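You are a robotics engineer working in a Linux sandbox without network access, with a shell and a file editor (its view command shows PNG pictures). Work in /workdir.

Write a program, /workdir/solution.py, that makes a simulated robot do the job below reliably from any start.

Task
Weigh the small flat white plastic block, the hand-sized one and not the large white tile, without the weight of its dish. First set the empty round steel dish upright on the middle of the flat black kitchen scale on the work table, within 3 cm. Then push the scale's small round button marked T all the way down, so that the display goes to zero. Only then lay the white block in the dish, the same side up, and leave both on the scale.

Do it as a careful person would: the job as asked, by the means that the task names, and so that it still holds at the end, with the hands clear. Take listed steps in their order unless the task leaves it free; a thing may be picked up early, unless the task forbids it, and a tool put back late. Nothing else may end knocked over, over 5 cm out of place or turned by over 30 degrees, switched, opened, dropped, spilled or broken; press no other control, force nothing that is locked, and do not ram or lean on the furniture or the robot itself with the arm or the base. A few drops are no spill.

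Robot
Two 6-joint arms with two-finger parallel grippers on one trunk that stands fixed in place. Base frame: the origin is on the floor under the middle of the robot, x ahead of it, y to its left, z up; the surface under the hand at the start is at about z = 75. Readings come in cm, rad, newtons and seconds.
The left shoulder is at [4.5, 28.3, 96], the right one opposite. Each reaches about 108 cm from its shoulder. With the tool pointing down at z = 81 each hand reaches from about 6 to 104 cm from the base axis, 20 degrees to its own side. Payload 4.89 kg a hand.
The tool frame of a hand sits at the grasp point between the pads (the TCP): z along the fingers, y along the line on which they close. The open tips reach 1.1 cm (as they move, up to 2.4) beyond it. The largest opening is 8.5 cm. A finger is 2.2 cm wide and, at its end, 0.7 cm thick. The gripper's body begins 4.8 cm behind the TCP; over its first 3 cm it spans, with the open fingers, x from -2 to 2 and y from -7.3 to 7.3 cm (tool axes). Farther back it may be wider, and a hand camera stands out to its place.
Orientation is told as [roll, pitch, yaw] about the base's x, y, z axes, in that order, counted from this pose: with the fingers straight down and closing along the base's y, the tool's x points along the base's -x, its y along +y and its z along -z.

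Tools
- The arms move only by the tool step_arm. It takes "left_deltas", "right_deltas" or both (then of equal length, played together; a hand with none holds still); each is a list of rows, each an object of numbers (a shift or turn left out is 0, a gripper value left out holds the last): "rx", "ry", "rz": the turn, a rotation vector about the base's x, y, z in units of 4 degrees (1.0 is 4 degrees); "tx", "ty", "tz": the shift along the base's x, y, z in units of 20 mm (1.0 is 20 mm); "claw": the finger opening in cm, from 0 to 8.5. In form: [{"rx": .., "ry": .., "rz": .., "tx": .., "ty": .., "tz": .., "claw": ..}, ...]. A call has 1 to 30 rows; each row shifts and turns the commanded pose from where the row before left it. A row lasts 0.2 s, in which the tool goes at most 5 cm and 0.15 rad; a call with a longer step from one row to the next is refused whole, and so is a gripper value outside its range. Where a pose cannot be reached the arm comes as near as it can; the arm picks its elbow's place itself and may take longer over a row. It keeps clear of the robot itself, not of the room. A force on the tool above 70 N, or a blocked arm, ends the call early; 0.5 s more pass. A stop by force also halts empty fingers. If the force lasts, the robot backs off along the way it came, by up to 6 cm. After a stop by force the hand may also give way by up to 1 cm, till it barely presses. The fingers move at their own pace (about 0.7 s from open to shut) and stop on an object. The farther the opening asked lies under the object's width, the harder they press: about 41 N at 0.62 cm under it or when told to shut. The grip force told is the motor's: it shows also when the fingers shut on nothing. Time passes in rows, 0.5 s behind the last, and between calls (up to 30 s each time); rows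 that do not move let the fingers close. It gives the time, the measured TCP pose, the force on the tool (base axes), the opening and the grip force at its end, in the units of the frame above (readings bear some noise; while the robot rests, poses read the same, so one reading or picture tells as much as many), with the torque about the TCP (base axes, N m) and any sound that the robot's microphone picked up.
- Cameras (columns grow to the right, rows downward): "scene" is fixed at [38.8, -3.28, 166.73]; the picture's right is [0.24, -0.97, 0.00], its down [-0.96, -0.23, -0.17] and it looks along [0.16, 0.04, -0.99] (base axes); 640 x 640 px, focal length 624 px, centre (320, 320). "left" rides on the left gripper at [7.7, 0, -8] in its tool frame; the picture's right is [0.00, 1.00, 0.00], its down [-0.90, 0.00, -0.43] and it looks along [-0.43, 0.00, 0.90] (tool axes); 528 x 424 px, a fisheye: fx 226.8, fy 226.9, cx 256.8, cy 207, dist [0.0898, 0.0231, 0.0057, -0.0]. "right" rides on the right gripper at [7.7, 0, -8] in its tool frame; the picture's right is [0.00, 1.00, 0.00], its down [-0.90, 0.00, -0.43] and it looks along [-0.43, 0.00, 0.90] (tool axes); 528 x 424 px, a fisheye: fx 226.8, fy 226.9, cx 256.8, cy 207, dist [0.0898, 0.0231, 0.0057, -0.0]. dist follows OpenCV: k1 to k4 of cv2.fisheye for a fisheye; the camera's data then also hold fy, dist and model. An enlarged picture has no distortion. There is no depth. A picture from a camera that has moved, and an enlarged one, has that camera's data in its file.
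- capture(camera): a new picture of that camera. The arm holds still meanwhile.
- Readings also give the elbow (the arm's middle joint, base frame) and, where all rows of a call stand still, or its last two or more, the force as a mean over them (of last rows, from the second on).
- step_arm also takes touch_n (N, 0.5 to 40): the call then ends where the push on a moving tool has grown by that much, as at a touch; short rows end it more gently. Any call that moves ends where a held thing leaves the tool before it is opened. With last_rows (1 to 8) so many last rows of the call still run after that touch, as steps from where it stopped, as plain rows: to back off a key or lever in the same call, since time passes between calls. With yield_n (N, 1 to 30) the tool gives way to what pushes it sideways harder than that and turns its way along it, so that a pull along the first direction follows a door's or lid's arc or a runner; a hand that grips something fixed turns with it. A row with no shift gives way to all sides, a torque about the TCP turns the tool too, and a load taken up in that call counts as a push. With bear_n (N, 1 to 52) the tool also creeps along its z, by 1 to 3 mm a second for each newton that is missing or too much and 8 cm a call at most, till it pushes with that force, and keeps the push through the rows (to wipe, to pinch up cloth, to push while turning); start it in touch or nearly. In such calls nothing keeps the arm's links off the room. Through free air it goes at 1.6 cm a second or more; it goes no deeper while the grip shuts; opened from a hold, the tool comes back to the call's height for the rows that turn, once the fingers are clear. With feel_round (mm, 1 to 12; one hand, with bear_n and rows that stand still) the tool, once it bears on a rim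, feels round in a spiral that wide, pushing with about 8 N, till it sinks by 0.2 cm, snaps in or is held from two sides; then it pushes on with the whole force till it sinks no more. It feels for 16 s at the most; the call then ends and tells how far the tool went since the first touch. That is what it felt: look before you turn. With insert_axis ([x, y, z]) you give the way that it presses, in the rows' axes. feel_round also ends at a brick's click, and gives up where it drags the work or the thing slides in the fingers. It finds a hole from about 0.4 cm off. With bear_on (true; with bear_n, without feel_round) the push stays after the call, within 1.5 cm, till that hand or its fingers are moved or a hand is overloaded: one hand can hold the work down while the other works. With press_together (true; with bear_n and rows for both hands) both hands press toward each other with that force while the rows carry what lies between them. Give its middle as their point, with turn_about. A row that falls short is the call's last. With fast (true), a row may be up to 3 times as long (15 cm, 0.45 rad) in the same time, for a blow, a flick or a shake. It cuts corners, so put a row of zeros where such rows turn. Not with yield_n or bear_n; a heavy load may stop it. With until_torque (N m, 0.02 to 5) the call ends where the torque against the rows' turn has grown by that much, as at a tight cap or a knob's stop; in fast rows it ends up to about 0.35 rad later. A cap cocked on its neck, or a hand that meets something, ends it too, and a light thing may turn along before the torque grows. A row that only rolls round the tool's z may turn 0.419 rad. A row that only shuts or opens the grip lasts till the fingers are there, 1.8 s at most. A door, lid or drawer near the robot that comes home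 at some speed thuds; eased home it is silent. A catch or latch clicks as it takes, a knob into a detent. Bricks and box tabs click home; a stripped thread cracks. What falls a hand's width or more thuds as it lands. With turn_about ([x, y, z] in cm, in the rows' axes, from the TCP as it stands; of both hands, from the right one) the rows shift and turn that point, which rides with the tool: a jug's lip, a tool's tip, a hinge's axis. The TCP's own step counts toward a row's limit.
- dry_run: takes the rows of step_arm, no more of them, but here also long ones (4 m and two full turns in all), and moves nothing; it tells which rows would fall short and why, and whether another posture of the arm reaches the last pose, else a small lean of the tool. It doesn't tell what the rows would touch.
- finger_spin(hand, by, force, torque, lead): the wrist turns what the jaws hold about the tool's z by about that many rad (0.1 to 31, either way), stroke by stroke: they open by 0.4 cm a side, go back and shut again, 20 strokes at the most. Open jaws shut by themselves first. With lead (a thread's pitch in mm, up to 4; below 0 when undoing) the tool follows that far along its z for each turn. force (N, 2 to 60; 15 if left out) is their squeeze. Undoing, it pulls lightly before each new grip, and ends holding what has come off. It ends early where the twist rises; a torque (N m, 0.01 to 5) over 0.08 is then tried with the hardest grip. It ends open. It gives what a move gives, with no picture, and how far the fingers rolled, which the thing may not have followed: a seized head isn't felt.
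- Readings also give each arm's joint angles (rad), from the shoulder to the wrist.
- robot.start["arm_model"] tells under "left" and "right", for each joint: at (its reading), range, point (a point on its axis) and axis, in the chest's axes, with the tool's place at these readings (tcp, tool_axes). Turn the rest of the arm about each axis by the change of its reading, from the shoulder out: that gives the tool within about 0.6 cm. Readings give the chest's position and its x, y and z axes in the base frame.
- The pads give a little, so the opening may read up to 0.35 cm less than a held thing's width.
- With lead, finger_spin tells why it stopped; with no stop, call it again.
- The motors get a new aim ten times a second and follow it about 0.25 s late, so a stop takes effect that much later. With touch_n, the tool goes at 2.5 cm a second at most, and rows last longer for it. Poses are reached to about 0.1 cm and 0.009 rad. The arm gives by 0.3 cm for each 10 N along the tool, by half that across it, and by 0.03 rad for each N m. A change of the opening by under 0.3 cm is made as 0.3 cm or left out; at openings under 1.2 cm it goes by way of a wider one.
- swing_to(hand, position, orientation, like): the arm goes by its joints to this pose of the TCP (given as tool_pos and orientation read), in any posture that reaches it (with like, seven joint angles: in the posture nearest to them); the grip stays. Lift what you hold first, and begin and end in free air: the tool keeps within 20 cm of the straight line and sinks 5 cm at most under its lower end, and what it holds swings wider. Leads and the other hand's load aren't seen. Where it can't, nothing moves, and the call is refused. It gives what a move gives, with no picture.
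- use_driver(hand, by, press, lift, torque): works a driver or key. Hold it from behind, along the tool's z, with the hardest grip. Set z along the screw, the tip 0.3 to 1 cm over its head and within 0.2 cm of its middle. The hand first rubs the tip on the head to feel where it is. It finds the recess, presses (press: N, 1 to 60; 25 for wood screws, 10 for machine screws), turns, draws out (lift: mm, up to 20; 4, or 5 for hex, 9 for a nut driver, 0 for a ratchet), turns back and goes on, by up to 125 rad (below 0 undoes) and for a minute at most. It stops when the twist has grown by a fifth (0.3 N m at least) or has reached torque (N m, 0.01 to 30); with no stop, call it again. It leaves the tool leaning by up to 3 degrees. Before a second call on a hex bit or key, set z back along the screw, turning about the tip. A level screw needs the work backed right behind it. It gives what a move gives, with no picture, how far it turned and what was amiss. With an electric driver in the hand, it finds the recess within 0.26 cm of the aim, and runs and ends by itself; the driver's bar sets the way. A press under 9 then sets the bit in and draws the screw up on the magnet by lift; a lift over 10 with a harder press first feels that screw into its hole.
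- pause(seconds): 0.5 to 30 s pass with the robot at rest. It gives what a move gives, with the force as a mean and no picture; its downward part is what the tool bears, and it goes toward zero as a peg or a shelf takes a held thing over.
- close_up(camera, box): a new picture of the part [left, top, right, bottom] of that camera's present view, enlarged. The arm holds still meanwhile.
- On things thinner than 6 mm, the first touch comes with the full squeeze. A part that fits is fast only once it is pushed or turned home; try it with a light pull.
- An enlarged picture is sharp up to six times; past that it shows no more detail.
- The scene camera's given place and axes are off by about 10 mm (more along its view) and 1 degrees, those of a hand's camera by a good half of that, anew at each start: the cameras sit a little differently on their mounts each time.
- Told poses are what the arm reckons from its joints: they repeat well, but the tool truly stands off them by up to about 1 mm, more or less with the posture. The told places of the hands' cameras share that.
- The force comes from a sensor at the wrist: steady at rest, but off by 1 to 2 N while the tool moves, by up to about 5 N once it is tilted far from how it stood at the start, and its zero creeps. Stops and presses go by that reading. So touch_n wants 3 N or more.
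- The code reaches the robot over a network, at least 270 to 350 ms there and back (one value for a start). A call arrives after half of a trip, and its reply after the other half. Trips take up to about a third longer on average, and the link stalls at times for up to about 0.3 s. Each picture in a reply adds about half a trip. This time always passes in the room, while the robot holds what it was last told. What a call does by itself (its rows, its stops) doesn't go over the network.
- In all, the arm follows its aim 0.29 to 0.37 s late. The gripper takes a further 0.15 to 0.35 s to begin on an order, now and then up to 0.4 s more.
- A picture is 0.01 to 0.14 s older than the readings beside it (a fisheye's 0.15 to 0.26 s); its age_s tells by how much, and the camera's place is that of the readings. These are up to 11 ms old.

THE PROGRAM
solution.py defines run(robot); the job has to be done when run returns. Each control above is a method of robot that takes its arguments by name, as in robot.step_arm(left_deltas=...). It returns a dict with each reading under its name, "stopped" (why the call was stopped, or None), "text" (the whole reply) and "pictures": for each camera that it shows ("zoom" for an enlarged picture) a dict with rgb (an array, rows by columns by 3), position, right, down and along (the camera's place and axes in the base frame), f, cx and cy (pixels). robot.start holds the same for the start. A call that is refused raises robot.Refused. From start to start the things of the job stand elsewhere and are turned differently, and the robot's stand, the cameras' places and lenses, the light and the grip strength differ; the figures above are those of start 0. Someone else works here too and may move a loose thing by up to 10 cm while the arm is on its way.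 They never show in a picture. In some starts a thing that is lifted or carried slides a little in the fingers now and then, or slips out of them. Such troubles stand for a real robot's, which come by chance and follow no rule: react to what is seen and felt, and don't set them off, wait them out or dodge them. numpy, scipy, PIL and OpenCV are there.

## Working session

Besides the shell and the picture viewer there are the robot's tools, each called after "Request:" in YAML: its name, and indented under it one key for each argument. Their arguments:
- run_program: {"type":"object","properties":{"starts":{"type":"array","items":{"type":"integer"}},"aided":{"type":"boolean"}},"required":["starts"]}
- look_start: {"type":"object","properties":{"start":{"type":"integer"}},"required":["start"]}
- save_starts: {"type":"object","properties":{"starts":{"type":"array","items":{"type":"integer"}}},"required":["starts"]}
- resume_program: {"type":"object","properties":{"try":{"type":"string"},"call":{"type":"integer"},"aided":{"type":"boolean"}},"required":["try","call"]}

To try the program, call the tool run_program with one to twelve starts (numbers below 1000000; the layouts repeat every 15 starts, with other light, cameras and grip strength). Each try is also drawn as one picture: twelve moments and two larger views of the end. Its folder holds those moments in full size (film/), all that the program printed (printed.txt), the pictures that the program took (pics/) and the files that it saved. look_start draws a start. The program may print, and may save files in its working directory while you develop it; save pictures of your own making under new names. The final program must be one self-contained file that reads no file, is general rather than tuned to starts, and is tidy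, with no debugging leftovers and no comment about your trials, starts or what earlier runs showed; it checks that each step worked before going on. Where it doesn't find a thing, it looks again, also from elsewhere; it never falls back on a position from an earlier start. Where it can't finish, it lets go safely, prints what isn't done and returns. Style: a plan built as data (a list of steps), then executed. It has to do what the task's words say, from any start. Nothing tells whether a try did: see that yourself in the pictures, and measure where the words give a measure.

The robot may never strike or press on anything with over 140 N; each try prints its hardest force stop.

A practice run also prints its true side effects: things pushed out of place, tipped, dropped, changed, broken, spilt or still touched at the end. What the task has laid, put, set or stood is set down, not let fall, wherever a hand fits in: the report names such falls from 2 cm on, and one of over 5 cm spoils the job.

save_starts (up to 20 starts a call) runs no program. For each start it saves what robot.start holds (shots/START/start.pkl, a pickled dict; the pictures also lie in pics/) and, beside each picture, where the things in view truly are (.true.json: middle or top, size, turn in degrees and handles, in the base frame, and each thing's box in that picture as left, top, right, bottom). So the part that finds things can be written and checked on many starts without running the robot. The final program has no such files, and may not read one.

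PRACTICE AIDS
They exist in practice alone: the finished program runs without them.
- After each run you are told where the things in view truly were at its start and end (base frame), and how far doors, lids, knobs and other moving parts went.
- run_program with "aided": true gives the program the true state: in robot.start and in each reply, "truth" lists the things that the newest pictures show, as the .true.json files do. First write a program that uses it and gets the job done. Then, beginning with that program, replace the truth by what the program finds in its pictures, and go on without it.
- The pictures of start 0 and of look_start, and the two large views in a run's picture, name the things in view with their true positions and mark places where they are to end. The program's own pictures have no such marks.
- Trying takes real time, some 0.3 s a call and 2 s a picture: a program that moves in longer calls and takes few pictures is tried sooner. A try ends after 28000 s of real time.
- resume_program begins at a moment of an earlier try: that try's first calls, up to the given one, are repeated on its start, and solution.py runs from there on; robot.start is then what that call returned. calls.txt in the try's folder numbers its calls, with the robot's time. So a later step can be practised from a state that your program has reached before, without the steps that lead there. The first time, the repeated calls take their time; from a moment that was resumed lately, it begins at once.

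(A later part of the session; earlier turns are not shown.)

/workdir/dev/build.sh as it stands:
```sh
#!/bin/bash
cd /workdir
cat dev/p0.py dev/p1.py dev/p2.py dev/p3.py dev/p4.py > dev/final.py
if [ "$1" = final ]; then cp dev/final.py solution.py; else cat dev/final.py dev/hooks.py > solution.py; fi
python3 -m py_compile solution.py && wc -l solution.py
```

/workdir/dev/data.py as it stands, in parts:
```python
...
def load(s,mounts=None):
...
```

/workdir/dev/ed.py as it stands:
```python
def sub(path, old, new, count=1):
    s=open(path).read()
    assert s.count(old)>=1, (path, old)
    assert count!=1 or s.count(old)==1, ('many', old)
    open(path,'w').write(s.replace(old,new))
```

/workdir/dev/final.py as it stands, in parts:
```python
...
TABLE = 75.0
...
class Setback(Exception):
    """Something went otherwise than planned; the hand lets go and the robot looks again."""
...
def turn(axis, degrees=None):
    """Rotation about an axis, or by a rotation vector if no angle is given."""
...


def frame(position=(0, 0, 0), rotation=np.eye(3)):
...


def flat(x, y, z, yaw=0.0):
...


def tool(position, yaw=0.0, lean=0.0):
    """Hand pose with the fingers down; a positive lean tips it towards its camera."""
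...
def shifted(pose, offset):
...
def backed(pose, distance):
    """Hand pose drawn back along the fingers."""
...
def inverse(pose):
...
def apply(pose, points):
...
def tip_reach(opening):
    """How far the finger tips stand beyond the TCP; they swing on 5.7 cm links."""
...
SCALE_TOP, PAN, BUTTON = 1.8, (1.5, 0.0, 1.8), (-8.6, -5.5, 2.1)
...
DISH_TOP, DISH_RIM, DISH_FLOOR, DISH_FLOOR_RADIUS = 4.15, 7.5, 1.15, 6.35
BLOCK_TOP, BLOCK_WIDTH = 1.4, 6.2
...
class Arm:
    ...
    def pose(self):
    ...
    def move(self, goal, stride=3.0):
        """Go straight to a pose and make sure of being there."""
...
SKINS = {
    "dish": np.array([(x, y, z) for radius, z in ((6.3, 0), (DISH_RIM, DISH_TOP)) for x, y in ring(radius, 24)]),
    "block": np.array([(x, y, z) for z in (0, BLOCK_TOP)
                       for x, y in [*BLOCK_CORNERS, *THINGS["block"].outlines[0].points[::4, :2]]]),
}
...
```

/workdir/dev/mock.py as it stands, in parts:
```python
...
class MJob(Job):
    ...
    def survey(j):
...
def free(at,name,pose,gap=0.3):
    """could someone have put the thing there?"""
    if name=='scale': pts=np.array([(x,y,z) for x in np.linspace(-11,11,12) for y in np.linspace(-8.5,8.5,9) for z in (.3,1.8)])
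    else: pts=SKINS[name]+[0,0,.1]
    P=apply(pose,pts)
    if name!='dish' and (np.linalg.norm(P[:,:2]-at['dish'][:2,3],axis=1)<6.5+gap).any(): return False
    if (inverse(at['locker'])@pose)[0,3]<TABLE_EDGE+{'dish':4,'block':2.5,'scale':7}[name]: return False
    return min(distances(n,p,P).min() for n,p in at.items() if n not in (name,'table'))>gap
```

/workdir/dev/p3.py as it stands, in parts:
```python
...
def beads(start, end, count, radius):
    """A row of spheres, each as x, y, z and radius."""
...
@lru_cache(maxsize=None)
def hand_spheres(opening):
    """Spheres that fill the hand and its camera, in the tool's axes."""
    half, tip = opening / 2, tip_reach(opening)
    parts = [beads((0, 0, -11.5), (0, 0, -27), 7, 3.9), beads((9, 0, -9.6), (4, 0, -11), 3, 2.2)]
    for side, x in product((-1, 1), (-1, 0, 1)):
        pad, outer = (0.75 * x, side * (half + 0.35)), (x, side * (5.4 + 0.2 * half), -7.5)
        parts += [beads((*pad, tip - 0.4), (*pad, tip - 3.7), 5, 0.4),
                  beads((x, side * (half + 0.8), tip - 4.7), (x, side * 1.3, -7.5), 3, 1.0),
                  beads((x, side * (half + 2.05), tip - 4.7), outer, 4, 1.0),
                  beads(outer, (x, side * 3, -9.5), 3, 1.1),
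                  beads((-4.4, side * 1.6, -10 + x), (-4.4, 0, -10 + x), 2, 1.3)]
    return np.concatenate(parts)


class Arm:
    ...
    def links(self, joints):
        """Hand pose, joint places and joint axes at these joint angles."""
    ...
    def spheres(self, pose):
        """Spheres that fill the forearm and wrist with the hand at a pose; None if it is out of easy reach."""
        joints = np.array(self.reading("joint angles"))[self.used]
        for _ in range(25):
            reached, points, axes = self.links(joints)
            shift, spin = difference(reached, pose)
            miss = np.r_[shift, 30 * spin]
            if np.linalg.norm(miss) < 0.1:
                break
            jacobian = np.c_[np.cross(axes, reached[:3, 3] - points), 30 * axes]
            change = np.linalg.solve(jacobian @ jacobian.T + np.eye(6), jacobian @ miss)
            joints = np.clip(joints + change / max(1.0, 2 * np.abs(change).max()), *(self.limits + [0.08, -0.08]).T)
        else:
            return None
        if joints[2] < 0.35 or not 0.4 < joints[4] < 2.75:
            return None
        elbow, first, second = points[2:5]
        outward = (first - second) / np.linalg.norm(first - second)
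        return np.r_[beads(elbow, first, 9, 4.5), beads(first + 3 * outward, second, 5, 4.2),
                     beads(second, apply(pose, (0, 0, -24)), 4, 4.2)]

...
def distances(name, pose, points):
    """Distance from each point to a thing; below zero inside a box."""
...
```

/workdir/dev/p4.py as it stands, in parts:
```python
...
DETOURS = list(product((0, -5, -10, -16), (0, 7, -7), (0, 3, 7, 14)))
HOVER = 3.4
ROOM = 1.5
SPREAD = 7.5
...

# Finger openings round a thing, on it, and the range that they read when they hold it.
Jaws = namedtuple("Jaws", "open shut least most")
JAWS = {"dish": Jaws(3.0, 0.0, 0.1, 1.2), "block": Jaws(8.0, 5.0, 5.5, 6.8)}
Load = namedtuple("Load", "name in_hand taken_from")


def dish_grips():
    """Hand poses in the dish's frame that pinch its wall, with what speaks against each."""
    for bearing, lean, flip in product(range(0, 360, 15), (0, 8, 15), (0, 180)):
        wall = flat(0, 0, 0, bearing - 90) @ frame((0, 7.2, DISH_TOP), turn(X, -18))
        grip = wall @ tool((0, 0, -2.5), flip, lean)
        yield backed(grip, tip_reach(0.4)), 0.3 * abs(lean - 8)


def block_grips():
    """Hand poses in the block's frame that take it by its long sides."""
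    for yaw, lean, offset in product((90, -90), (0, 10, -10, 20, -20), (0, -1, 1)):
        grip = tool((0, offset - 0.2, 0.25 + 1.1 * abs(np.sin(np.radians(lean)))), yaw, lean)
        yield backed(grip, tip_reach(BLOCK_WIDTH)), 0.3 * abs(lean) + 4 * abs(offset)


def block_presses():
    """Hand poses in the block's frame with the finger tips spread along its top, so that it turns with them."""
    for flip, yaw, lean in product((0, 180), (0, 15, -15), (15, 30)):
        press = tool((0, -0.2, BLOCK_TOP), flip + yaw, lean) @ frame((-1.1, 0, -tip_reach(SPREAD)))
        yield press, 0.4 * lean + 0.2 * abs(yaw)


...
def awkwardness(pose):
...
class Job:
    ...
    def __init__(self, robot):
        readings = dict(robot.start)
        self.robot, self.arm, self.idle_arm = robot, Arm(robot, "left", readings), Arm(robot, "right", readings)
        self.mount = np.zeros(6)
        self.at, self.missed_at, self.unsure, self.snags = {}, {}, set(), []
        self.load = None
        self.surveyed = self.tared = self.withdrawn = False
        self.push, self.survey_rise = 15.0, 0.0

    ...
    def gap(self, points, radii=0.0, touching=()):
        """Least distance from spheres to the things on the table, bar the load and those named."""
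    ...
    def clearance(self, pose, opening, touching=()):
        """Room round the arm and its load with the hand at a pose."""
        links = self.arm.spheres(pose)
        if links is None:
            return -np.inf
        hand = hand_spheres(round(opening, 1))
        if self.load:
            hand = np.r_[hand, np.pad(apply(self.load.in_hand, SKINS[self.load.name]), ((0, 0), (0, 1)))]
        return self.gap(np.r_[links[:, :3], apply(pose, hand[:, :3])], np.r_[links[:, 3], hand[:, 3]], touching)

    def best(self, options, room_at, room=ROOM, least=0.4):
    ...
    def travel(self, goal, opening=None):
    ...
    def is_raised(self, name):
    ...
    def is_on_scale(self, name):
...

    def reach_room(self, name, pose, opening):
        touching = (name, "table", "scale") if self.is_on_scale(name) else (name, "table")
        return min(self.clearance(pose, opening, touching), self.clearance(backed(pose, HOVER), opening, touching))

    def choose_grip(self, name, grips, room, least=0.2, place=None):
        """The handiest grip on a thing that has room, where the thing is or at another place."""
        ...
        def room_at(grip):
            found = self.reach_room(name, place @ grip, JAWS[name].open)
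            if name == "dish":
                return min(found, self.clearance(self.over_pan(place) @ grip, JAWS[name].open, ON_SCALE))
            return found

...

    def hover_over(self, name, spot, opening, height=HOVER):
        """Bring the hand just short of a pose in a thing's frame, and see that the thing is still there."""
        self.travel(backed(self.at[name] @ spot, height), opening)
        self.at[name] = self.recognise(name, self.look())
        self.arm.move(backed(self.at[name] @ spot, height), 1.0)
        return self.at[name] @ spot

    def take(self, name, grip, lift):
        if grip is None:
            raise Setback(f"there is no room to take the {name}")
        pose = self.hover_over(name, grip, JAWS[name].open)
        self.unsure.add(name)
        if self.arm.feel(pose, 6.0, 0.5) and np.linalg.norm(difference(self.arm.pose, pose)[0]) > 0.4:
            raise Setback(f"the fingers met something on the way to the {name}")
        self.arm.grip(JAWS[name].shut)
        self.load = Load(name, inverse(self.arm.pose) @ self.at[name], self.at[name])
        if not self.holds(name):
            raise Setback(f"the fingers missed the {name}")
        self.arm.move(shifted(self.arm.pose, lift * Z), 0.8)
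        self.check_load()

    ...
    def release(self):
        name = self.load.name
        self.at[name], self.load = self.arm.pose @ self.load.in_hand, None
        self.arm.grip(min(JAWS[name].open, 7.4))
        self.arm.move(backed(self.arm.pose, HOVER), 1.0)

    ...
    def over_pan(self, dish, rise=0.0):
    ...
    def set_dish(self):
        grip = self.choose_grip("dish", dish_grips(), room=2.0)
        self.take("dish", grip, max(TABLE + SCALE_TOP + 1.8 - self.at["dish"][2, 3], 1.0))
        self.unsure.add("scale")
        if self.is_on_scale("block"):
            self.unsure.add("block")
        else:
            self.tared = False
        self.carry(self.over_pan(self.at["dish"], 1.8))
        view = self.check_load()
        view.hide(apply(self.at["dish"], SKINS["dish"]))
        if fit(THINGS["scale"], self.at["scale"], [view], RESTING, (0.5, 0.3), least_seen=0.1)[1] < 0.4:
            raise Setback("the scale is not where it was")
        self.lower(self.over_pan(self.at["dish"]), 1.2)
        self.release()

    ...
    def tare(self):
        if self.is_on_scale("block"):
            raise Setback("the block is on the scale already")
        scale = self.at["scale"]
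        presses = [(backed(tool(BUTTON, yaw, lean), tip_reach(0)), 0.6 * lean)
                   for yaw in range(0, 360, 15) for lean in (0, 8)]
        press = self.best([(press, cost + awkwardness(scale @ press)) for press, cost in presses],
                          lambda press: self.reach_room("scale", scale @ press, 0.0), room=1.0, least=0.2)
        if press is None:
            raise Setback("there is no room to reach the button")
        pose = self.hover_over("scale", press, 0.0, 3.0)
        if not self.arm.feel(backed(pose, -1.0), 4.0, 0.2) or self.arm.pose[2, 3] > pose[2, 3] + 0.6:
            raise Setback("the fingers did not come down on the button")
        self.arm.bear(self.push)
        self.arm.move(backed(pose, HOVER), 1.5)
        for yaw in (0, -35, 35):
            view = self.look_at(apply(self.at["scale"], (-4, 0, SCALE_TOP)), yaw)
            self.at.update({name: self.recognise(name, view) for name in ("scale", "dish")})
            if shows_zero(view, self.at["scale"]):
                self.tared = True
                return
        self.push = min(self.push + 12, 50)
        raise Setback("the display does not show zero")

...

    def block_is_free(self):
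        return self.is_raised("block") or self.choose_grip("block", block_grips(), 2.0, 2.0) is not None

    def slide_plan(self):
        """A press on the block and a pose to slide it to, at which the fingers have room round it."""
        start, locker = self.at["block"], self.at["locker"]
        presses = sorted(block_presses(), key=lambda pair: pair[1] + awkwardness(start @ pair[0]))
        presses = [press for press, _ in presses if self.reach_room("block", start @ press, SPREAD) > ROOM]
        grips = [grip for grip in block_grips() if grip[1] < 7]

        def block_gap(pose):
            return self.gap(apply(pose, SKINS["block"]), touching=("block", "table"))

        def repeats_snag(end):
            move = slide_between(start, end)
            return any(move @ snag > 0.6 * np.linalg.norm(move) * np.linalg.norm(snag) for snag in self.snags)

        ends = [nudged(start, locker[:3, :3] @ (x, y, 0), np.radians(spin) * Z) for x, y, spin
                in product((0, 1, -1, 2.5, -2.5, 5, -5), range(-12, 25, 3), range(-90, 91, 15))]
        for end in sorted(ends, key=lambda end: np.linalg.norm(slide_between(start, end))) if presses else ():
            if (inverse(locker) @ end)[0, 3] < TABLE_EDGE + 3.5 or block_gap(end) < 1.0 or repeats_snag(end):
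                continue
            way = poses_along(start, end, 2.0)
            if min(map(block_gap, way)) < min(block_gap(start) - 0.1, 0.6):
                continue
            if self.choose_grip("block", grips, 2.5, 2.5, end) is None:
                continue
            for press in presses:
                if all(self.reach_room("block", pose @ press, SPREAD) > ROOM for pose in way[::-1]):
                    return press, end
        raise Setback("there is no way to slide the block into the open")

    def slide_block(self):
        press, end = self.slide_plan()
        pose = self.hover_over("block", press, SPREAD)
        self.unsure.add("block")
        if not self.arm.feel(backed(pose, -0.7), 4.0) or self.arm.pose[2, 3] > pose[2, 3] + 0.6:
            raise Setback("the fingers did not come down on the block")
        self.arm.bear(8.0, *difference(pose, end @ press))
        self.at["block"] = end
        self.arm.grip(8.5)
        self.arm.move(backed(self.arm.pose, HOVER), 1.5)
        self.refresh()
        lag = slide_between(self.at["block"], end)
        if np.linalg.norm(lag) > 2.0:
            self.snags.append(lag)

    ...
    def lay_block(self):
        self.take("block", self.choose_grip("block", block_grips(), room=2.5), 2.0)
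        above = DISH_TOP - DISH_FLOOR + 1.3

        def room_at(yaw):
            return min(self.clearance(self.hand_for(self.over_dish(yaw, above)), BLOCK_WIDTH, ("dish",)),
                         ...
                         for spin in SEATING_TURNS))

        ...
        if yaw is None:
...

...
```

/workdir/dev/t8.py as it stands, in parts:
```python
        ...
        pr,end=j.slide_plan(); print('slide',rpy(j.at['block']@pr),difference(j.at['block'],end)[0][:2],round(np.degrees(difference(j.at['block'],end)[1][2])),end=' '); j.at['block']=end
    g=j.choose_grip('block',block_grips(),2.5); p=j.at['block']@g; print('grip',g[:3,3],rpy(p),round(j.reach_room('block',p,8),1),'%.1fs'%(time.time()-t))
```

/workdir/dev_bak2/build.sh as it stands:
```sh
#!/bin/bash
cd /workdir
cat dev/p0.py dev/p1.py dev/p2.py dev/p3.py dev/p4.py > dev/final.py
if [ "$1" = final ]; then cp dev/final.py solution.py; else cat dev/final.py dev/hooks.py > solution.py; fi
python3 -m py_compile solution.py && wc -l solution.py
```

```bash
cd /workdir && grep -n "HOVER" dev/p*.py && python3 - <<'EOF'
import sys; sys.path.insert(0,'dev')
from ed import sub
P='dev/p4.py'
sub(P,'HOVER = 3.4\n','HOVER = 3.25\n')
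sub(P,'''# Finger openings round a thing, on it, and the range that they read when they hold it.
Jaws = namedtuple("Jaws", "open shut least most")
JAWS = {"dish": Jaws(3.0, 0.0, 0.1, 1.2), "block": Jaws(8.0, 5.0, 5.5, 6.8)}
''','''# Finger openings round a thing and on it, the range that they read when they hold it, and its first lift.
Jaws = namedtuple("Jaws", "open shut least most lift")
JAWS = {"dish": Jaws(3.0, 0.0, 0.1, 1.2, SCALE_TOP + 1.8), "block": Jaws(8.0, 5.0, 5.5, 6.8, 2.0)}
''')
sub(P,'''def dish_grips():
    """Hand poses in the dish's frame that pinch its wall, with what speaks against each."""
    for bearing, lean, flip in product(range(0, 360, 15), (0, 8, 15), (0, 180)):
        wall = flat(0, 0, 0, bearing - 90) @ frame((0, 7.2, DISH_TOP), turn(X, -18))
        grip = wall @ tool((0, 0, -2.5), flip, lean)
        yield backed(grip, tip_reach(0.4)), 0.3 * abs(lean - 8)
''','''def hovering(pose):
    """Hand pose drawn back along the fingers till they are well above their work."""
    return backed(pose, HOVER / -pose[2, 2])


def dish_grips():
    """Hand poses in the dish's frame that pinch its wall, with what speaks against each."""
    for bearing, lean, flip in product(range(0, 360, 15), (0, 8, 15, 26, 36), (0, 180)):
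        wall = flat(0, 0, 0, bearing - 90) @ frame((0, 7.2, DISH_TOP), turn(X, -18))
        half_depth = min(2.5, 2.75 - 1.1 * np.sin(np.radians(lean))) / 2
        middle = wall @ tool((0, 0, -half_depth), flip, lean)
        yield backed(middle, tip_reach(0.4) - half_depth / np.cos(np.radians(lean))), 0.3 * abs(lean - 8)
''')
sub(P,'''    def reach_room(self, name, pose, opening):
        touching = (name, "table", "scale") if self.is_on_scale(name) else (name, "table")
        return min(self.clearance(pose, opening, touching), self.clearance(backed(pose, HOVER), opening, touching))
''','''    def reach_room(self, name, pose, opening, lift=None):
        """Room for the hand at its work on a thing, on the way there and, if it lifts, on the way up."""
        touching = (name, "table", "scale") if self.is_on_scale(name) else (name, "table")
        poses = [pose, hovering(pose)] + ([shifted(pose, lift * Z)] if lift else [])
        return min(self.clearance(pose, opening, touching) for pose in poses)
''')
sub(P,'''            found = self.reach_room(name, place @ grip, JAWS[name].open)
            if name == "dish":
''','''            found = self.reach_room(name, place @ grip, JAWS[name].open, JAWS[name].lift)
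            if name == "dish" and found > least:
''')
sub(P,'''    def hover_over(self, name, spot, opening, height=HOVER):''','''    def hover_over(self, name, spot, opening):''')
sub(P,'self.travel(backed(self.at[name] @ spot, height), opening)','self.travel(hovering(self.at[name] @ spot), opening)')
sub(P,'self.arm.move(backed(self.at[name] @ spot, height), 1.0)','self.arm.move(hovering(self.at[name] @ spot), 1.0)')
sub(P,'def take(self, name, grip, lift):','def take(self, name, grip):')
sub(P,'''        self.arm.move(shifted(self.arm.pose, lift * Z), 0.8)
''','''        self.arm.move(shifted(self.arm.pose, max(TABLE + JAWS[name].lift - self.at[name][2, 3], 1.5) * Z), 0.8)
''')
sub(P,'''        grip = self.choose_grip("dish", dish_grips(), room=2.0)
        self.take("dish", grip, max(TABLE + SCALE_TOP + 1.8 - self.at["dish"][2, 3], 1.0))
''','''        self.take("dish", self.choose_grip("dish", dish_grips(), room=2.0))
''')
sub(P,'self.choose_grip("block", block_grips(), room=2.5), 2.0)','self.choose_grip("block", block_grips(), room=2.5))')
sub(P,'pose = self.hover_over("scale", press, 0.0, 3.0)','pose = self.hover_over("scale", press, 0.0)')
s=open(P).read()
s=s.replace('backed(self.arm.pose, HOVER)','hovering(self.arm.pose)').replace('backed(pose, HOVER), 1.5','hovering(pose), 1.5')
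open(P,'w').write(s)
EOF
grep -n "HOVER" dev/p*.py; dev/build.sh; OMP_NUM_THREADS=1 OPENBLAS_NUM_THREADS=1 python3 dev/fuzz.py dish 0 150 1.2
```

```text
dev/p4.py:10:HOVER = 3.4
dev/p4.py:270:        return min(self.clearance(pose, opening, touching), self.clearance(backed(pose, HOVER), opening, touching))
dev/p4.py:285:    def hover_over(self, name, spot, opening, height=HOVER):
dev/p4.py:324:        self.arm.move(backed(self.arm.pose, HOVER), 1.0)
dev/p4.py:341:            self.arm.move(backed(self.arm.pose, HOVER), 1.0)
dev/p4.py:386:        self.arm.move(backed(pose, HOVER), 1.5)
dev/p4.py:443:        self.arm.move(backed(self.arm.pose, HOVER), 1.5)
dev/p4.py:10:HOVER = 3.25
dev/p4.py:24:    return backed(pose, HOVER / -pose[2, 2])
1226 solution.py
dish 1 L 1 True True [66.1 -6.9] -2 3s [(1.0, 23, array([65.7,  7.9, 79.9]), array([-22., -34.,  56.]), 'dish')]
dish 12 L 12 True True [ 58.5 -10. ] 8 2s [(1.1, 24, array([ 55.6, -11.6,  82.6]), array([ 18.,  -8., -25.]), 'dish')]
dish 27 L 12 True True [ 58.8 -11.5] -8 2s [(0.4, 24, array([ 55.9, -13. ,  82.6]), array([ 18.,  -8., -25.]), 'dish')]
dish 31 L 1 True True [64.1 -7.5] 3 2s [(0.7, 24, array([63. , -1.2, 82.6]), array([ 19., -14., -61.]), 'dish')]
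dish 32 L 2 True True [73.6 -7. ] 7 4s [(1.0, 24, array([82.6,  4. , 82.6]), array([-20., -25., -30.]), 'dish')]
dish 41 L 11 True True [68.8 -7.4] -7 3s [(0.5, 23, array([75.1,  5.9, 79.9]), array([-22., -34., -55.]), 'dish')]
dish 42 L 12 True True [ 59.2 -10.2] 10 2s [(0.8, 23, array([ 56.6, -11.9,  79.9]), array([ 18.,  -8., -23.]), 'dish')]
dish 43 L 13 True True [60.3 -9.2] -10 4s [(0.4, 23, array([ 52.2, -15.6,  79.9]), array([ 18.,  -8., -27.]), 'dish')]
dish 45 L 0 True True [58.7 -9.8] -9 3s [(1.1, 24, array([57.8, -2.7, 82.6]), array([-18.,  -8.,   9.]), 'dish')]
dish 46 L 1 True True [64.2 -7.5] -5 2s [(0.5, 23, array([62.6, -0.3, 79.9]), array([ 19., -14., -69.]), 'dish')]
dish 54 L 9 True True [64.  -7.7] -1 5s [(0.4, 26, array([57. ,  0.7, 79.9]), array([ 18.,  -8., -78.]), 'dish')]
dish 56 L 11 True True [59.9 -9.1] 10 2s [(0.7, 23, array([57.2, -5.7, 79.9]), array([ 18.,  -8., -23.]), 'dish')]
dish 57 L 12 True True [ 58.  -12.1] 7 2s [(0.4, 24, array([ 55. , -13.7,  82.6]), array([ 18.,  -8., -26.]), 'dish')]
dish 69 L 9 True True [61.7 -9.1] 7 6s [(0.4, 27, array([57.2, -4.6, 82.6]), array([ 18.,  -8., -40.]), 'dish')]
dish 70 L 10 True True [70.2 -6.9] -1 8s [(1.0, 24, array([74.9, -1.5, 82.6]), array([-22., -34., -33.]), 'dish')]
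dish 76 L 1 True True [59.7 -9.4] -4 2s [(0.6, 23, array([62.2, -6.1, 82.6]), array([ 18.,  -8., -21.]), 'dish')]
dish 79 L 4 True True [69.5 -7.4] 8 3s [(0.5, 23, array([74.7,  2.5, 79.9]), array([-22., -34., -39.]), 'dish')]
dish 80 L 5 True True [60.2 -9.1] -9 2s [(0.6, 23, array([57.5,  2.5, 79.9]), array([-18.,  -8.,  23.]), 'dish')]
dish 91 L 1 True True [ 57.9 -11.8] -2 2s [(0.8, 25, array([59.3, -6.9, 82.6]), array([ 18.,  -8., -34.]), 'dish')]
dish 92 L 2 True True [62.1 -7.9] -3 2s [(0.8, 24, array([63.7,  3.4, 82.6]), array([-18.,  -8.,  29.]), 'dish')]
dish 101 L 11 True True [66.3 -7.1] 6 3s [(0.8, 24, array([61.3, -2.3, 82.6]), array([ 22., -34., -52.]), 'dish')]
dish 116 L 11 True True [67.2 -7.1] 2 3s [(0.8, 24, array([71.6,  8.5, 82.6]), array([-22., -34., -30.]), 'dish')]
dish 117 L 12 True True [ 58.7 -11.9] -6 2s [(0.4, 23, array([ 55.9, -13.5,  79.9]), array([ 18.,  -8., -24.]), 'dish')]
dish 120 L 0 True True [ 57.4 -12.8] 1 3s [(0.9, 23, array([55.2, -6. , 82.6]), array([-18.,  -8.,  19.]), 'dish')]
dish 122 L 2 True True [69.4 -7.2] 3 3s [(0.7, 24, array([80.1,  2.2, 82.6]), array([-22., -34., -45.]), 'dish')]
dish 132 L 12 True True [64.5 -7.1] 5 2s [(0.8, 23, array([59.6, -7.3, 79.9]), array([ 20., -25., -48.]), 'dish')]
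dish 133 L 13 True True [69.8 -6.8] -3 4s [(1.1, 23, array([69.7, -1.5, 79.9]), array([-22., -34., -35.]), 'dish')]
dish 134 L 14 True True [70.4 -6.9] 1 3s [(1.0, 23, array([74.9,  3.7, 79.9]), array([-22., -34., -31.]), 'dish')]
dish 135 L 0 True True [66.9 -7.1] -6 4s [(0.8, 23, array([62. , -2. , 79.9]), array([-22., -34.,  51.]), 'dish')]
dish 148 L 13 True True [ 58.1 -11.2] 5 3s [(1.0, 24, array([ 49.9, -17.7,  82.6]), array([ 18.,  -8., -28.]), 'dish')]
0 of 150 time 3.2372455326716105 7.559563875198364
```

```bash
cd /workdir && OMP_NUM_THREADS=1 OPENBLAS_NUM_THREADS=1 timeout 560 python3 dev/fuzz.py block 0 150 1.0
```

```text
block 1 L 1 False True [ 59.3 -38.6] 89 2s [('slide_block', 'there is no way to slide the block into the open'), ('slide_block', 'there is no way to slide the block into the open')]
block 8 L 8 False True [ 60.3 -37.2] -95 3s [('slide_block', 'there is no way to slide the block into the open'), ('slide_block', 'there is no way to slide the block into the open')]
block 10 L 10 False True [ 61.5 -33. ] -176 6s [('slide_block', 'there is no way to slide the block into the open'), ('slide_block', 'there is no way to slide the block into the open')]
block 13 L 13 False True [ 61.  -38.8] 4 4s [('slide_block', 'there is no way to slide the block into the open'), ('slide_block', 'there is no way to slide the block into the open')]
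block 16 L 1 False True [ 62.7 -39.4] 79 2s [('slide_block', 'there is no way to slide the block into the open'), ('slide_block', 'there is no way to slide the block into the open')]
block 18 L 3 False True [ 60.  -27.2] -32 3s [('slide_block', 'there is no way to slide the block into the open'), ('slide_block', 'there is no way to slide the block into the open')]
block 32 L 2 False True [ 61.8 -37.2] -99 3s [('slide_block', 'there is no way to slide the block into the open'), ('slide_block', 'there is no way to slide the block into the open')]
block 40 L 10 False True [ 56.  -39.1] -172 6s [('slide_block', 'there is no way to slide the block into the open'), ('slide_block', 'there is no way to slide the block into the open')]
block 42 L 12 False True [ 58.1 -38.3] -91 2s [('slide_block', 'there is no way to slide the block into the open'), ('slide_block', 'there is no way to slide the block into the open')]
block 46 L 1 False True [ 57.5 -37.1] 93 2s [('slide_block', 'there is no way to slide the block into the open'), ('slide_block', 'there is no way to slide the block into the open')]
block 49 L 4 False True [ 59.7 -38. ] -93 3s [('slide_block', 'there is no way to slide the block into the open'), ('slide_block', 'there is no way to slide the block into the open')]
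block 57 L 12 False True [ 59.9 -41. ] -96 2s [('slide_block', 'there is no way to slide the block into the open'), ('slide_block', 'there is no way to slide the block into the open')]
block 68 L 8 False True [ 60.5 -36.4] -99 3s [('slide_block', 'there is no way to slide the block into the open'), ('slide_block', 'there is no way to slide the block into the open')]
block 78 L 3 False True [ 60.4 -28.7] -24 3s [('slide_block', 'there is no way to slide the block into the open'), ('slide_block', 'there is no way to slide the block into the open')]
block 81 L 6 False True [ 60.6 -28.5] -11 3s [('slide_block', 'there is no way to slide the block into the open'), ('slide_block', 'there is no way to slide the block into the open')]
block 91 L 1 False True [ 61.5 -37.4] 89 2s [('slide_block', 'there is no way to slide the block into the open'), ('slide_block', 'there is no way to slide the block into the open')]
block 103 L 13 False True [ 60.8 -38.9] -11 4s [('slide_block', 'there is no way to slide the block into the open'), ('slide_block', 'there is no way to slide the block into the open')]
block 132 L 12 False True [ 63.8 -37.8] -96 2s [('slide_block', 'there is no way to slide the block into the open'), ('slide_block', 'there is no way to slide the block into the open')]
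block 136 L 1 False True [ 58.9 -39.5] 81 2s [('slide_block', 'there is no way to slide the block into the open'), ('slide_block', 'there is no way to slide the block into the open')]
19 of 150 time 3.7598927720387776 13.900819540023804
```

```bash
cd /workdir && python3 - <<'EOF'
import json,glob
for s in range(15):
    T={}
    for f in glob.glob(f'shots/{s}/**/*.true.json',recursive=True):
        d=json.load(open(f)); d=d if isinstance(d,list) else d['things']
        for t in d: T[t['name']]=t
    sc=T['kitchen scale']['centre']; o=(sc[0]-66,sc[1]-14)
    rel=lambda n:(round(T[n]['centre'][0]-o[0],1),round(T[n]['centre'][1]-o[1],1),T[n]['yaw']) if n in T else None
    print(s,o,rel('white plastic block'),rel('steel parts dish'),rel('steel test disc'),T.get('steel test disc',{}).get('size'))
EOF
cat > dev/t17.py <<'EOF'
exec(open('dev/mock.py').read())
for s,(x,y,yaw) in ((1,(59.3,-38.6,89)),(10,(56,-39.1,-172)),(3,(60,-27.2,-32)),(6,(60.6,-28.5,-11)),(10,(61.5,-33,-176)),(13,(61,-38.8,4))):
    j=MJob(s); j.survey(); j.at['dish']=j.over_pan(j.at['dish']); o=j.at['scale'][:2,3]-[66,14]
    b=j.at['block']=flat(x+o[0],y+o[1],75,yaw)
    print(s,x,y,yaw,'grips',np.sort([j.reach_room('block',b@g,8,2) for g,_ in block_grips() if awkwardness(b@g)<12])[::-1][:3],'presses',np.sort([j.reach_room('block',b@g,SPREAD) for g,_ in block_presses()])[::-1][:5], 'gap',j.gap(apply(b,SKINS['block']),touching=('block','table')))
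EOF
python3 dev/t17.py
```

```text
0 (0.0, 0.0) (57.6, -25.3, 10.0) (61.6, -6.7, 178.0) (61.4, -39.6, -70.0) [3.2, 3.2, 0.2]
1 (5.0, 10.0) (56.3, -32.9, 91.0) (60.5, -5.0, -90.0) (61.4, -39.6, -70.0) [3.2, 3.2, 0.2]
2 (5.0, 5.0) (58.1, -28.2, -90.0) (65.7, -5.3, 83.0) (61.4, -39.6, -70.0) [3.2, 3.2, 0.2]
3 (0.0, 0.0) (57.2, -23.4, -23.0) (60.5, -5.0, -90.0) (61.4, -39.6, -70.0) [3.2, 3.2, 0.2]
4 (0.0, 5.0) (58.1, -28.2, -90.0) (65.6, -5.3, -14.0) (61.4, -39.6, -70.0) [3.2, 3.2, 0.2]
5 (0.0, 5.0) (56.6, -21.2, 87.0) (60.5, -5.0, -90.0) (61.4, -39.6, -70.0) [3.2, 3.2, 0.2]
6 (0.0, 5.0) (57.0, -26.2, -18.0) (64.4, -6.4, -176.0) (61.4, -39.6, -70.0) [3.2, 3.2, 0.2]
7 (5.0, 10.0) (56.7, -25.3, -156.0) (64.1, -4.7, -166.0) (61.4, -39.6, -70.0) [3.2, 3.2, 0.2]
8 (5.0, 0.0) (58.1, -28.2, -90.0) (72.1, -4.6, 1.0) (61.4, -39.6, -70.0) [3.2, 3.2, 0.2]
9 (0.0, 10.0) (58.5, -25.1, -13.0) (68.0, -5.6, -98.0) (61.4, -39.6, -70.0) [3.2, 3.2, 0.2]
10 (0.0, 0.0) (57.0, -31.0, -178.0) (62.0, -5.1, 86.0) (61.4, -39.6, -70.0) [3.2, 3.2, 0.2]
11 (0.0, 10.0) (57.3, -27.2, -31.0) (60.5, -5.0, -90.0) (61.4, -39.6, -70.0) [3.2, 3.2, 0.2]
12 (0.0, 5.0) (57.1, -31.7, -95.0) (60.7, -5.9, -4.0) (61.4, -39.6, -70.0) [3.2, 3.2, 0.2]
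13 (-5.0, 0.0) (55.0, -31.9, 0.0) (62.8, -5.7, 179.0) (61.4, -39.6, -70.0) [3.2, 3.2, 0.2]
14 (0.0, 5.0) (56.2, -23.4, 155.0) (63.5, -5.5, 12.0) (61.4, -39.6, -70.0) [3.2, 3.2, 0.2]
1 59.3 -38.6 89 grips [1.  0.8 0.8] presses [-0.4 -0.7 -1.1 -2.  -2.2] gap 2.0071561449822535
10 56 -39.1 -172 grips [0.4 0.4 0.3] presses [ 1.2  1.  -inf -inf -inf] gap 0.985033582569077
3 60 -27.2 -32 grips [-0.9 -1.2 -1.4] presses [ 1.2  0.8  0.3 -0.6 -1.4] gap 0.5687914256936836
6 60.6 -28.5 -11 grips [-2.3 -2.3 -2.5] presses [ 1.1  0.7  0.3 -0.9 -1.2] gap 0.7495833380907811
10 61.5 -33 -176 grips [-3.4 -3.4 -3.5] presses [ 1.4  0.8 -0.7 -1.4 -1.6] gap 0.6032013973946079
13 61 -38.8 4 grips [-3.1 -3.1 -3.1] presses [ 1.2  1.  -inf -inf -inf] gap 0.5153225583222643
```

```bash
cd /workdir && python3 - <<'EOF'
import sys; sys.path.insert(0,'dev')
from ed import sub
P='dev/p4.py'
sub('dev/p3.py','''    """Spheres that fill the hand and its camera, in the tool's axes."""
    half, tip = opening / 2, tip_reach(opening)
    parts = [beads((0, 0, -11.5), (0, 0, -27), 7, 3.9), beads((9, 0, -9.6), (4, 0, -11), 3, 2.2)]
''','''    """Spheres that fill the fingers and their links, in the tool's axes."""
    half, tip, parts = opening / 2, tip_reach(opening), []
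''')
sub('dev/p3.py','def hand_spheres(opening):','def finger_spheres(opening):')
sub('dev/p3.py','''        """Spheres that fill the forearm and wrist with the hand at a pose; None if it is out of easy reach."""''','''        """Spheres that fill forearm, wrist, hand and camera at a hand pose; None if it is out of easy reach."""''')
sub('dev/p3.py','''                     beads(second, apply(pose, (0, 0, -24)), 4, 4.2)]''','''                     beads(second, apply(pose, (0, 0, -24)), 4, 4.2),
                     beads(*apply(pose, [(0, 0, -11.5), (0, 0, -27)]), 7, 3.9),
                     beads(*apply(pose, [(9, 0, -9.6), (4, 0, -11)]), 3, 2.2)]''')
sub(P,'''        """Room round the arm and its load with the hand at a pose."""''','''        """Room round the arm and its load at a hand pose; fingers and load may touch the things named."""''')
sub(P,'''        hand = hand_spheres(round(opening, 1))
        if self.load:
            hand = np.r_[hand, np.pad(apply(self.load.in_hand, SKINS[self.load.name]), ((0, 0), (0, 1)))]
        return self.gap(np.r_[links[:, :3], apply(pose, hand[:, :3])], np.r_[links[:, 3], hand[:, 3]], touching)
''','''        fingers = finger_spheres(round(opening, 1))
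        if self.load:
            fingers = np.r_[fingers, np.pad(apply(self.load.in_hand, SKINS[self.load.name]), ((0, 0), (0, 1)))]
        return min(self.gap(links[:, :3], links[:, 3]), self.gap(apply(pose, fingers[:, :3]), fingers[:, 3], touching))
''')
sub(P,'''def block_grips():
    """Hand poses in the block's frame that take it by its long sides."""
    for yaw, lean, offset in product((90, -90), (0, 10, -10, 20, -20), (0, -1, 1)):
''','''def block_grips(most_lean=30, most_offset=2):
    """Hand poses in the block's frame that take it by its long sides."""
    for yaw, lean, offset in product((90, -90), range(-most_lean, most_lean + 1, 10),
                                     range(-most_offset, most_offset + 1)):
''')
sub(P,'''    for flip, yaw, lean in product((0, 180), (0, 15, -15), (15, 30)):
        press = tool((0, -0.2, BLOCK_TOP), flip + yaw, lean) @ frame((-1.1, 0, -tip_reach(SPREAD)))
        yield press, 0.4 * lean + 0.2 * abs(yaw)
''','''    for side, yaw, lean, offset in product((0, 180), (0, 15, -15), (15, 30, 42), (0, 1.3)):
        press = flat(0, -0.2, BLOCK_TOP, side) @ tool((-offset, 0, 0), yaw, lean)
        yield press @ frame((-1.1, 0, -tip_reach(SPREAD))), 0.4 * lean + 0.2 * abs(yaw) + 6 * offset
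''')
s=open(P).read()
i=s.index('    def block_is_free(self):'); k=s.index('        def block_gap(pose):')
s=s[:i]+'''    def block_is_free(self):
        """Whether the fingers fit round the block with ease, or no slide would help them to."""
        return bool(self.is_raised("block") or self.choose_grip("block", block_grips(20, 1), 2.0, 2.0) is not None
                    or not self.slide_plan())

    def slide_plan(self):
        """A press on the block and a pose to slide it to, at which the fingers have room round it; or None."""
        start, locker = self.at["block"], self.at["locker"]
        presses = sorted(block_presses(), key=lambda pair: pair[1] + awkwardness(start @ pair[0]))
        rooms = [self.reach_room("block", start @ press, SPREAD) for press, _ in presses]
        room = np.clip(max(rooms) - 0.3, 0.6, ROOM)
        presses = [press for (press, _), found in zip(presses, rooms) if found > room]
        grips = [grip for grip in block_grips() if grip[1] < 7]

'''+s[k:]
open(P,'w').write(s)
sub(P,'''SPREAD) > ROOM for pose in way[::-1]):
                    return press, end
        raise Setback("there is no way to slide the block into the open")
''','''SPREAD) > room for pose in way[::-1]):
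                    return press, end
        return None
''')
sub('dev/mock.py','''    if (inverse(at['locker'])''','''    if name=='block' and distances('block',pose,apply(at['locker'],[(-4.3,-15.1,.1)]))[0]<1.6: return False
    if (inverse(at['locker'])''')
EOF
dev/build.sh; python3 dev/t8.py; OMP_NUM_THREADS=1 OPENBLAS_NUM_THREADS=1 timeout 500 python3 dev/fuzz.py block 0 150 1.0
```

```text
1232 solution.py
0 survey [26, 18, 16, 12] dish [-3.7 -6.1  4. ] [ 18.  -8. -32.] 2.5 slide [  0. -30.   7.] [-1.  0.] 30 grip [-0.   0.4  2.3] [  0. -20. -53.] 3.0 2.6s
1 survey [25, 18, 21, 15] dish [-3.7 -6.1  4. ] [ 18.  -8. -32.] 3.6 grip [-0.   0.1  2.2] [  0. -10.  -2.] 3.5 0.1s
2 survey [28, 20, 21, 16] dish [-5.5 -4.6  4. ] [ 22. -34. -58.] 3.8 grip [-0.  -0.8  2.3] [  0. -20.  -3.] 2.7 0.9s
3 survey [26, 18, 16, 12] dish [-3.7 -6.1  4. ] [ 18.  -8. -32.] 3.6 slide [  0. -15. -26.] [-1.  0.] -30 grip [-0.  -0.8  2.3] [  0. -20.  34.] 3.0 2.6s
4 survey [24, 16, 16, 12] dish [-5.5 -4.6  4. ] [ 22. -34. -58.] 3.9 grip [-0.  -0.8  2.3] [  0. -20.  -3.] 2.7 0.7s
5 survey [24, 16, 16, 12] dish [-3.7 -6.1  4. ] [ 18.  -8. -32.] 3.6 grip [-0.   0.1  2.2] [ -0. -10.  -6.] 3.1 0.1s
6 survey [24, 16, 16, 12] dish [-4. -6.  4.] [ 20. -25. -39.] 2.7 slide [  0. -15.  -6.] [-1.  0.] -15 grip [-0.  -0.8  2.3] [ -0. -20.  54.] 2.7 2.2s
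7 survey [25, 19, 21, 15] dish [-6.3 -3.3  4. ] [ 19. -14. -65.] 3.3 grip [-0.  -2.1  2.4] [  0. -30. -69.] 2.8 0.5s
8 survey [28, 20, 21, 17] dish [4.9 5.3 4. ] [-19. -14. -40.] 1.4 grip [-0.  -0.8  2.3] [  0. -20.  -3.] 2.7 1.5s
9 survey [21, 14, 16, 12] dish [-6.7  2.5  4. ] [  22.  -34. -118.] 2.3 slide [ -0. -30. -16.] [-2.5  0. ] -30 grip [-0.  -0.8  2.3] [ -0. -20.  44.] 3.0 6.8s
10 survey [26, 18, 16, 12] dish [-5.2 -5.   4. ] [ 18.  -8. -47.] 4.0 slide [  0. -15.  14.] [-1.  0.] -45 grip [-0.   0.1  2.2] [  0. -10.  44.] 2.9 10.1s
11 survey [21, 14, 16, 12] dish [-3.7 -6.1  4. ] [ 18.  -8. -32.] 3.6 grip [-0.  -1.8  2.3] [ -0. -20.  56.] 2.9 0.3s
12 survey [24, 16, 16, 12] dish [-3.7 -6.1  4. ] [ 18.  -8. -32.] 3.4 grip [-0.  -0.5  2.2] [  0. -10.  -8.] 2.8 0.1s
13 survey [24, 15, 11, 7] dish [-5.2 -5.   4. ] [ 18.  -8. -47.] 3.3 slide [  0. -15.  12.] [1. 0.] -45 grip [-0.  -0.5  2.2] [  0. -10.  42.] 2.5 4.5s
14 survey [24, 16, 16, 12] dish [-6.3 -3.4  4. ] [ 18.  -8. -62.] 3.3 slide [ -0. -15. -28.] [0. 0.] -30 grip [-0.   0.4  2.3] [  0. -20.  32.] 2.8 2.2s
0 of 150 time 6.400576478640239 25.827614307403564
```

```bash
cd /workdir && python3 - <<'EOF'
import sys; sys.path.insert(0,'dev')
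from ed import sub
P='dev/p4.py'
s=open(P).read()
i=s.index('def block_grips('); k=s.index('def block_presses(')
s=s[:i]+'''def block_grips(most_cost=np.inf):
    """Hand poses in the block's frame that take it by its long sides, with what speaks against each."""
    for yaw, lean, offset in product((90, -90), range(-30, 31, 10), range(-2, 3)):
        grip = tool((0, offset - 0.2, 0.25 + 1.1 * abs(np.sin(np.radians(lean)))), yaw, lean)
        cost = 0.3 * abs(lean) + 4 * abs(offset) + (15 if abs(lean) > 20 or abs(offset) > 1 else 0)
        if cost <= most_cost:
            yield backed(grip, tip_reach(BLOCK_WIDTH)), cost


'''+s[k:]
i=s.index('    def block_is_free(self):'); k=s.index('    def slide_plan(self):')
s=s[:i]+'''    def block_is_free(self):
        """Whether the fingers fit round the block with ease, or no slide would help them to."""
        return (self.hemmed_in or self.is_raised("block")
                or self.choose_grip("block", block_grips(10), 2.0, 2.0) is not None)

'''+s[k:]
open(P,'w').write(s)
sub(P,'        grips = [grip for grip in block_grips() if grip[1] < 7]\n','        grips = list(block_grips(6.5))\n')
sub(P,'''        press, end = self.slide_plan()
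''','''        plan = self.slide_plan()
        if plan is None:
            self.hemmed_in = True
            return
        press, end = plan
''')
sub(P,'self.surveyed = self.tared = self.withdrawn = False','self.surveyed = self.tared = self.hemmed_in = self.withdrawn = False')
sub(P,'self.choose_grip("block", block_grips(), room=2.5))','self.choose_grip("block", block_grips(), room=2.0))')
sub('dev/t8.py',"block_grips(),2.5)","block_grips(),2.0)")
EOF
dev/build.sh; OMP_NUM_THREADS=1 OPENBLAS_NUM_THREADS=1 python3 dev/t8.py; OMP_NUM_THREADS=1 OPENBLAS_NUM_THREADS=1 timeout 500 python3 dev/fuzz.py block 150 300 1.0
```

```text
1237 solution.py
0 survey [26, 18, 16, 12] dish [-3.7 -6.1  4. ] [ 18.  -8. -32.] 2.5 slide [  0. -30.   7.] [-1.  0.] 30 grip [-0.   0.4  2.3] [  0. -20. -53.] 3.0 1.5s
1 survey [25, 18, 21, 15] dish [-3.7 -6.1  4. ] [ 18.  -8. -32.] 3.6 grip [-0.   0.1  2.2] [  0. -10.  -2.] 3.5 0.1s
2 survey [28, 20, 21, 16] dish [-5.5 -4.6  4. ] [ 22. -34. -58.] 3.8 grip [-0.  -0.8  2.3] [  0. -20.  -3.] 2.7 0.9s
3 survey [26, 18, 16, 12] dish [-3.7 -6.1  4. ] [ 18.  -8. -32.] 3.6 slide [  0. -15. -26.] [-1.  0.] -30 grip [-0.  -0.5  2.2] [  0. -10.  34.] 2.1 1.4s
4 survey [24, 16, 16, 12] dish [-5.5 -4.6  4. ] [ 22. -34. -58.] 3.9 grip [-0.  -0.8  2.3] [  0. -20.  -3.] 2.7 0.7s
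5 survey [24, 16, 16, 12] dish [-3.7 -6.1  4. ] [ 18.  -8. -32.] 3.6 grip [-0.   0.1  2.2] [ -0. -10.  -6.] 3.1 0.1s
6 survey [24, 16, 16, 12] dish [-4. -6.  4.] [ 20. -25. -39.] 2.7 slide [  0. -15.  -6.] [-1.  0.] -15 grip [-0.  -0.8  2.3] [ -0. -20.  54.] 2.7 1.4s
7 survey [25, 19, 21, 15] dish [-6.3 -3.3  4. ] [ 19. -14. -65.] 3.3 grip [-0.  -1.8  2.3] [  0. -20. -69.] 2.5 0.4s
8 survey [28, 20, 21, 17] dish [4.9 5.3 4. ] [-19. -14. -40.] 1.4 grip [-0.  -0.8  2.3] [  0. -20.  -3.] 2.7 1.5s
9 survey [21, 14, 16, 12] dish [-6.7  2.5  4. ] [  22.  -34. -118.] 2.3 slide [ -0. -30. -16.] [-2.5  0. ] -30 grip [-0.  -0.5  2.2] [ -0. -10.  44.] 2.0 3.9s
10 survey [26, 18, 16, 12] dish [-5.2 -5.   4. ] [ 18.  -8. -47.] 4.0 slide [  0. -15.  14.] [-1.  0.] -45 grip [-0.   0.1  2.2] [  0. -10.  44.] 2.9 5.0s
11 survey [21, 14, 16, 12] dish [-3.7 -6.1  4. ] [ 18.  -8. -32.] 3.6 grip [-0.  -0.8  2.3] [ -0. -20.  56.] 2.4 0.2s
12 survey [24, 16, 16, 12] dish [-3.7 -6.1  4. ] [ 18.  -8. -32.] 3.4 grip [-0.  -0.5  2.2] [  0. -10.  -8.] 2.8 0.1s
13 survey [24, 15, 11, 7] dish [-5.2 -5.   4. ] [ 18.  -8. -47.] 3.3 slide [  0. -15.  12.] [1. 0.] -45 grip [-0.  -0.5  2.2] [  0. -10.  42.] 2.5 2.2s
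14 survey [24, 16, 16, 12] dish [-6.3 -3.4  4. ] [ 18.  -8. -62.] 3.3 slide [ -0. -15. -28.] [0. 0.] -30 grip [-0.   0.4  2.3] [  0. -20.  32.] 2.8 1.2s
0 of 150 time 4.5354286400477095 14.843640327453613
```

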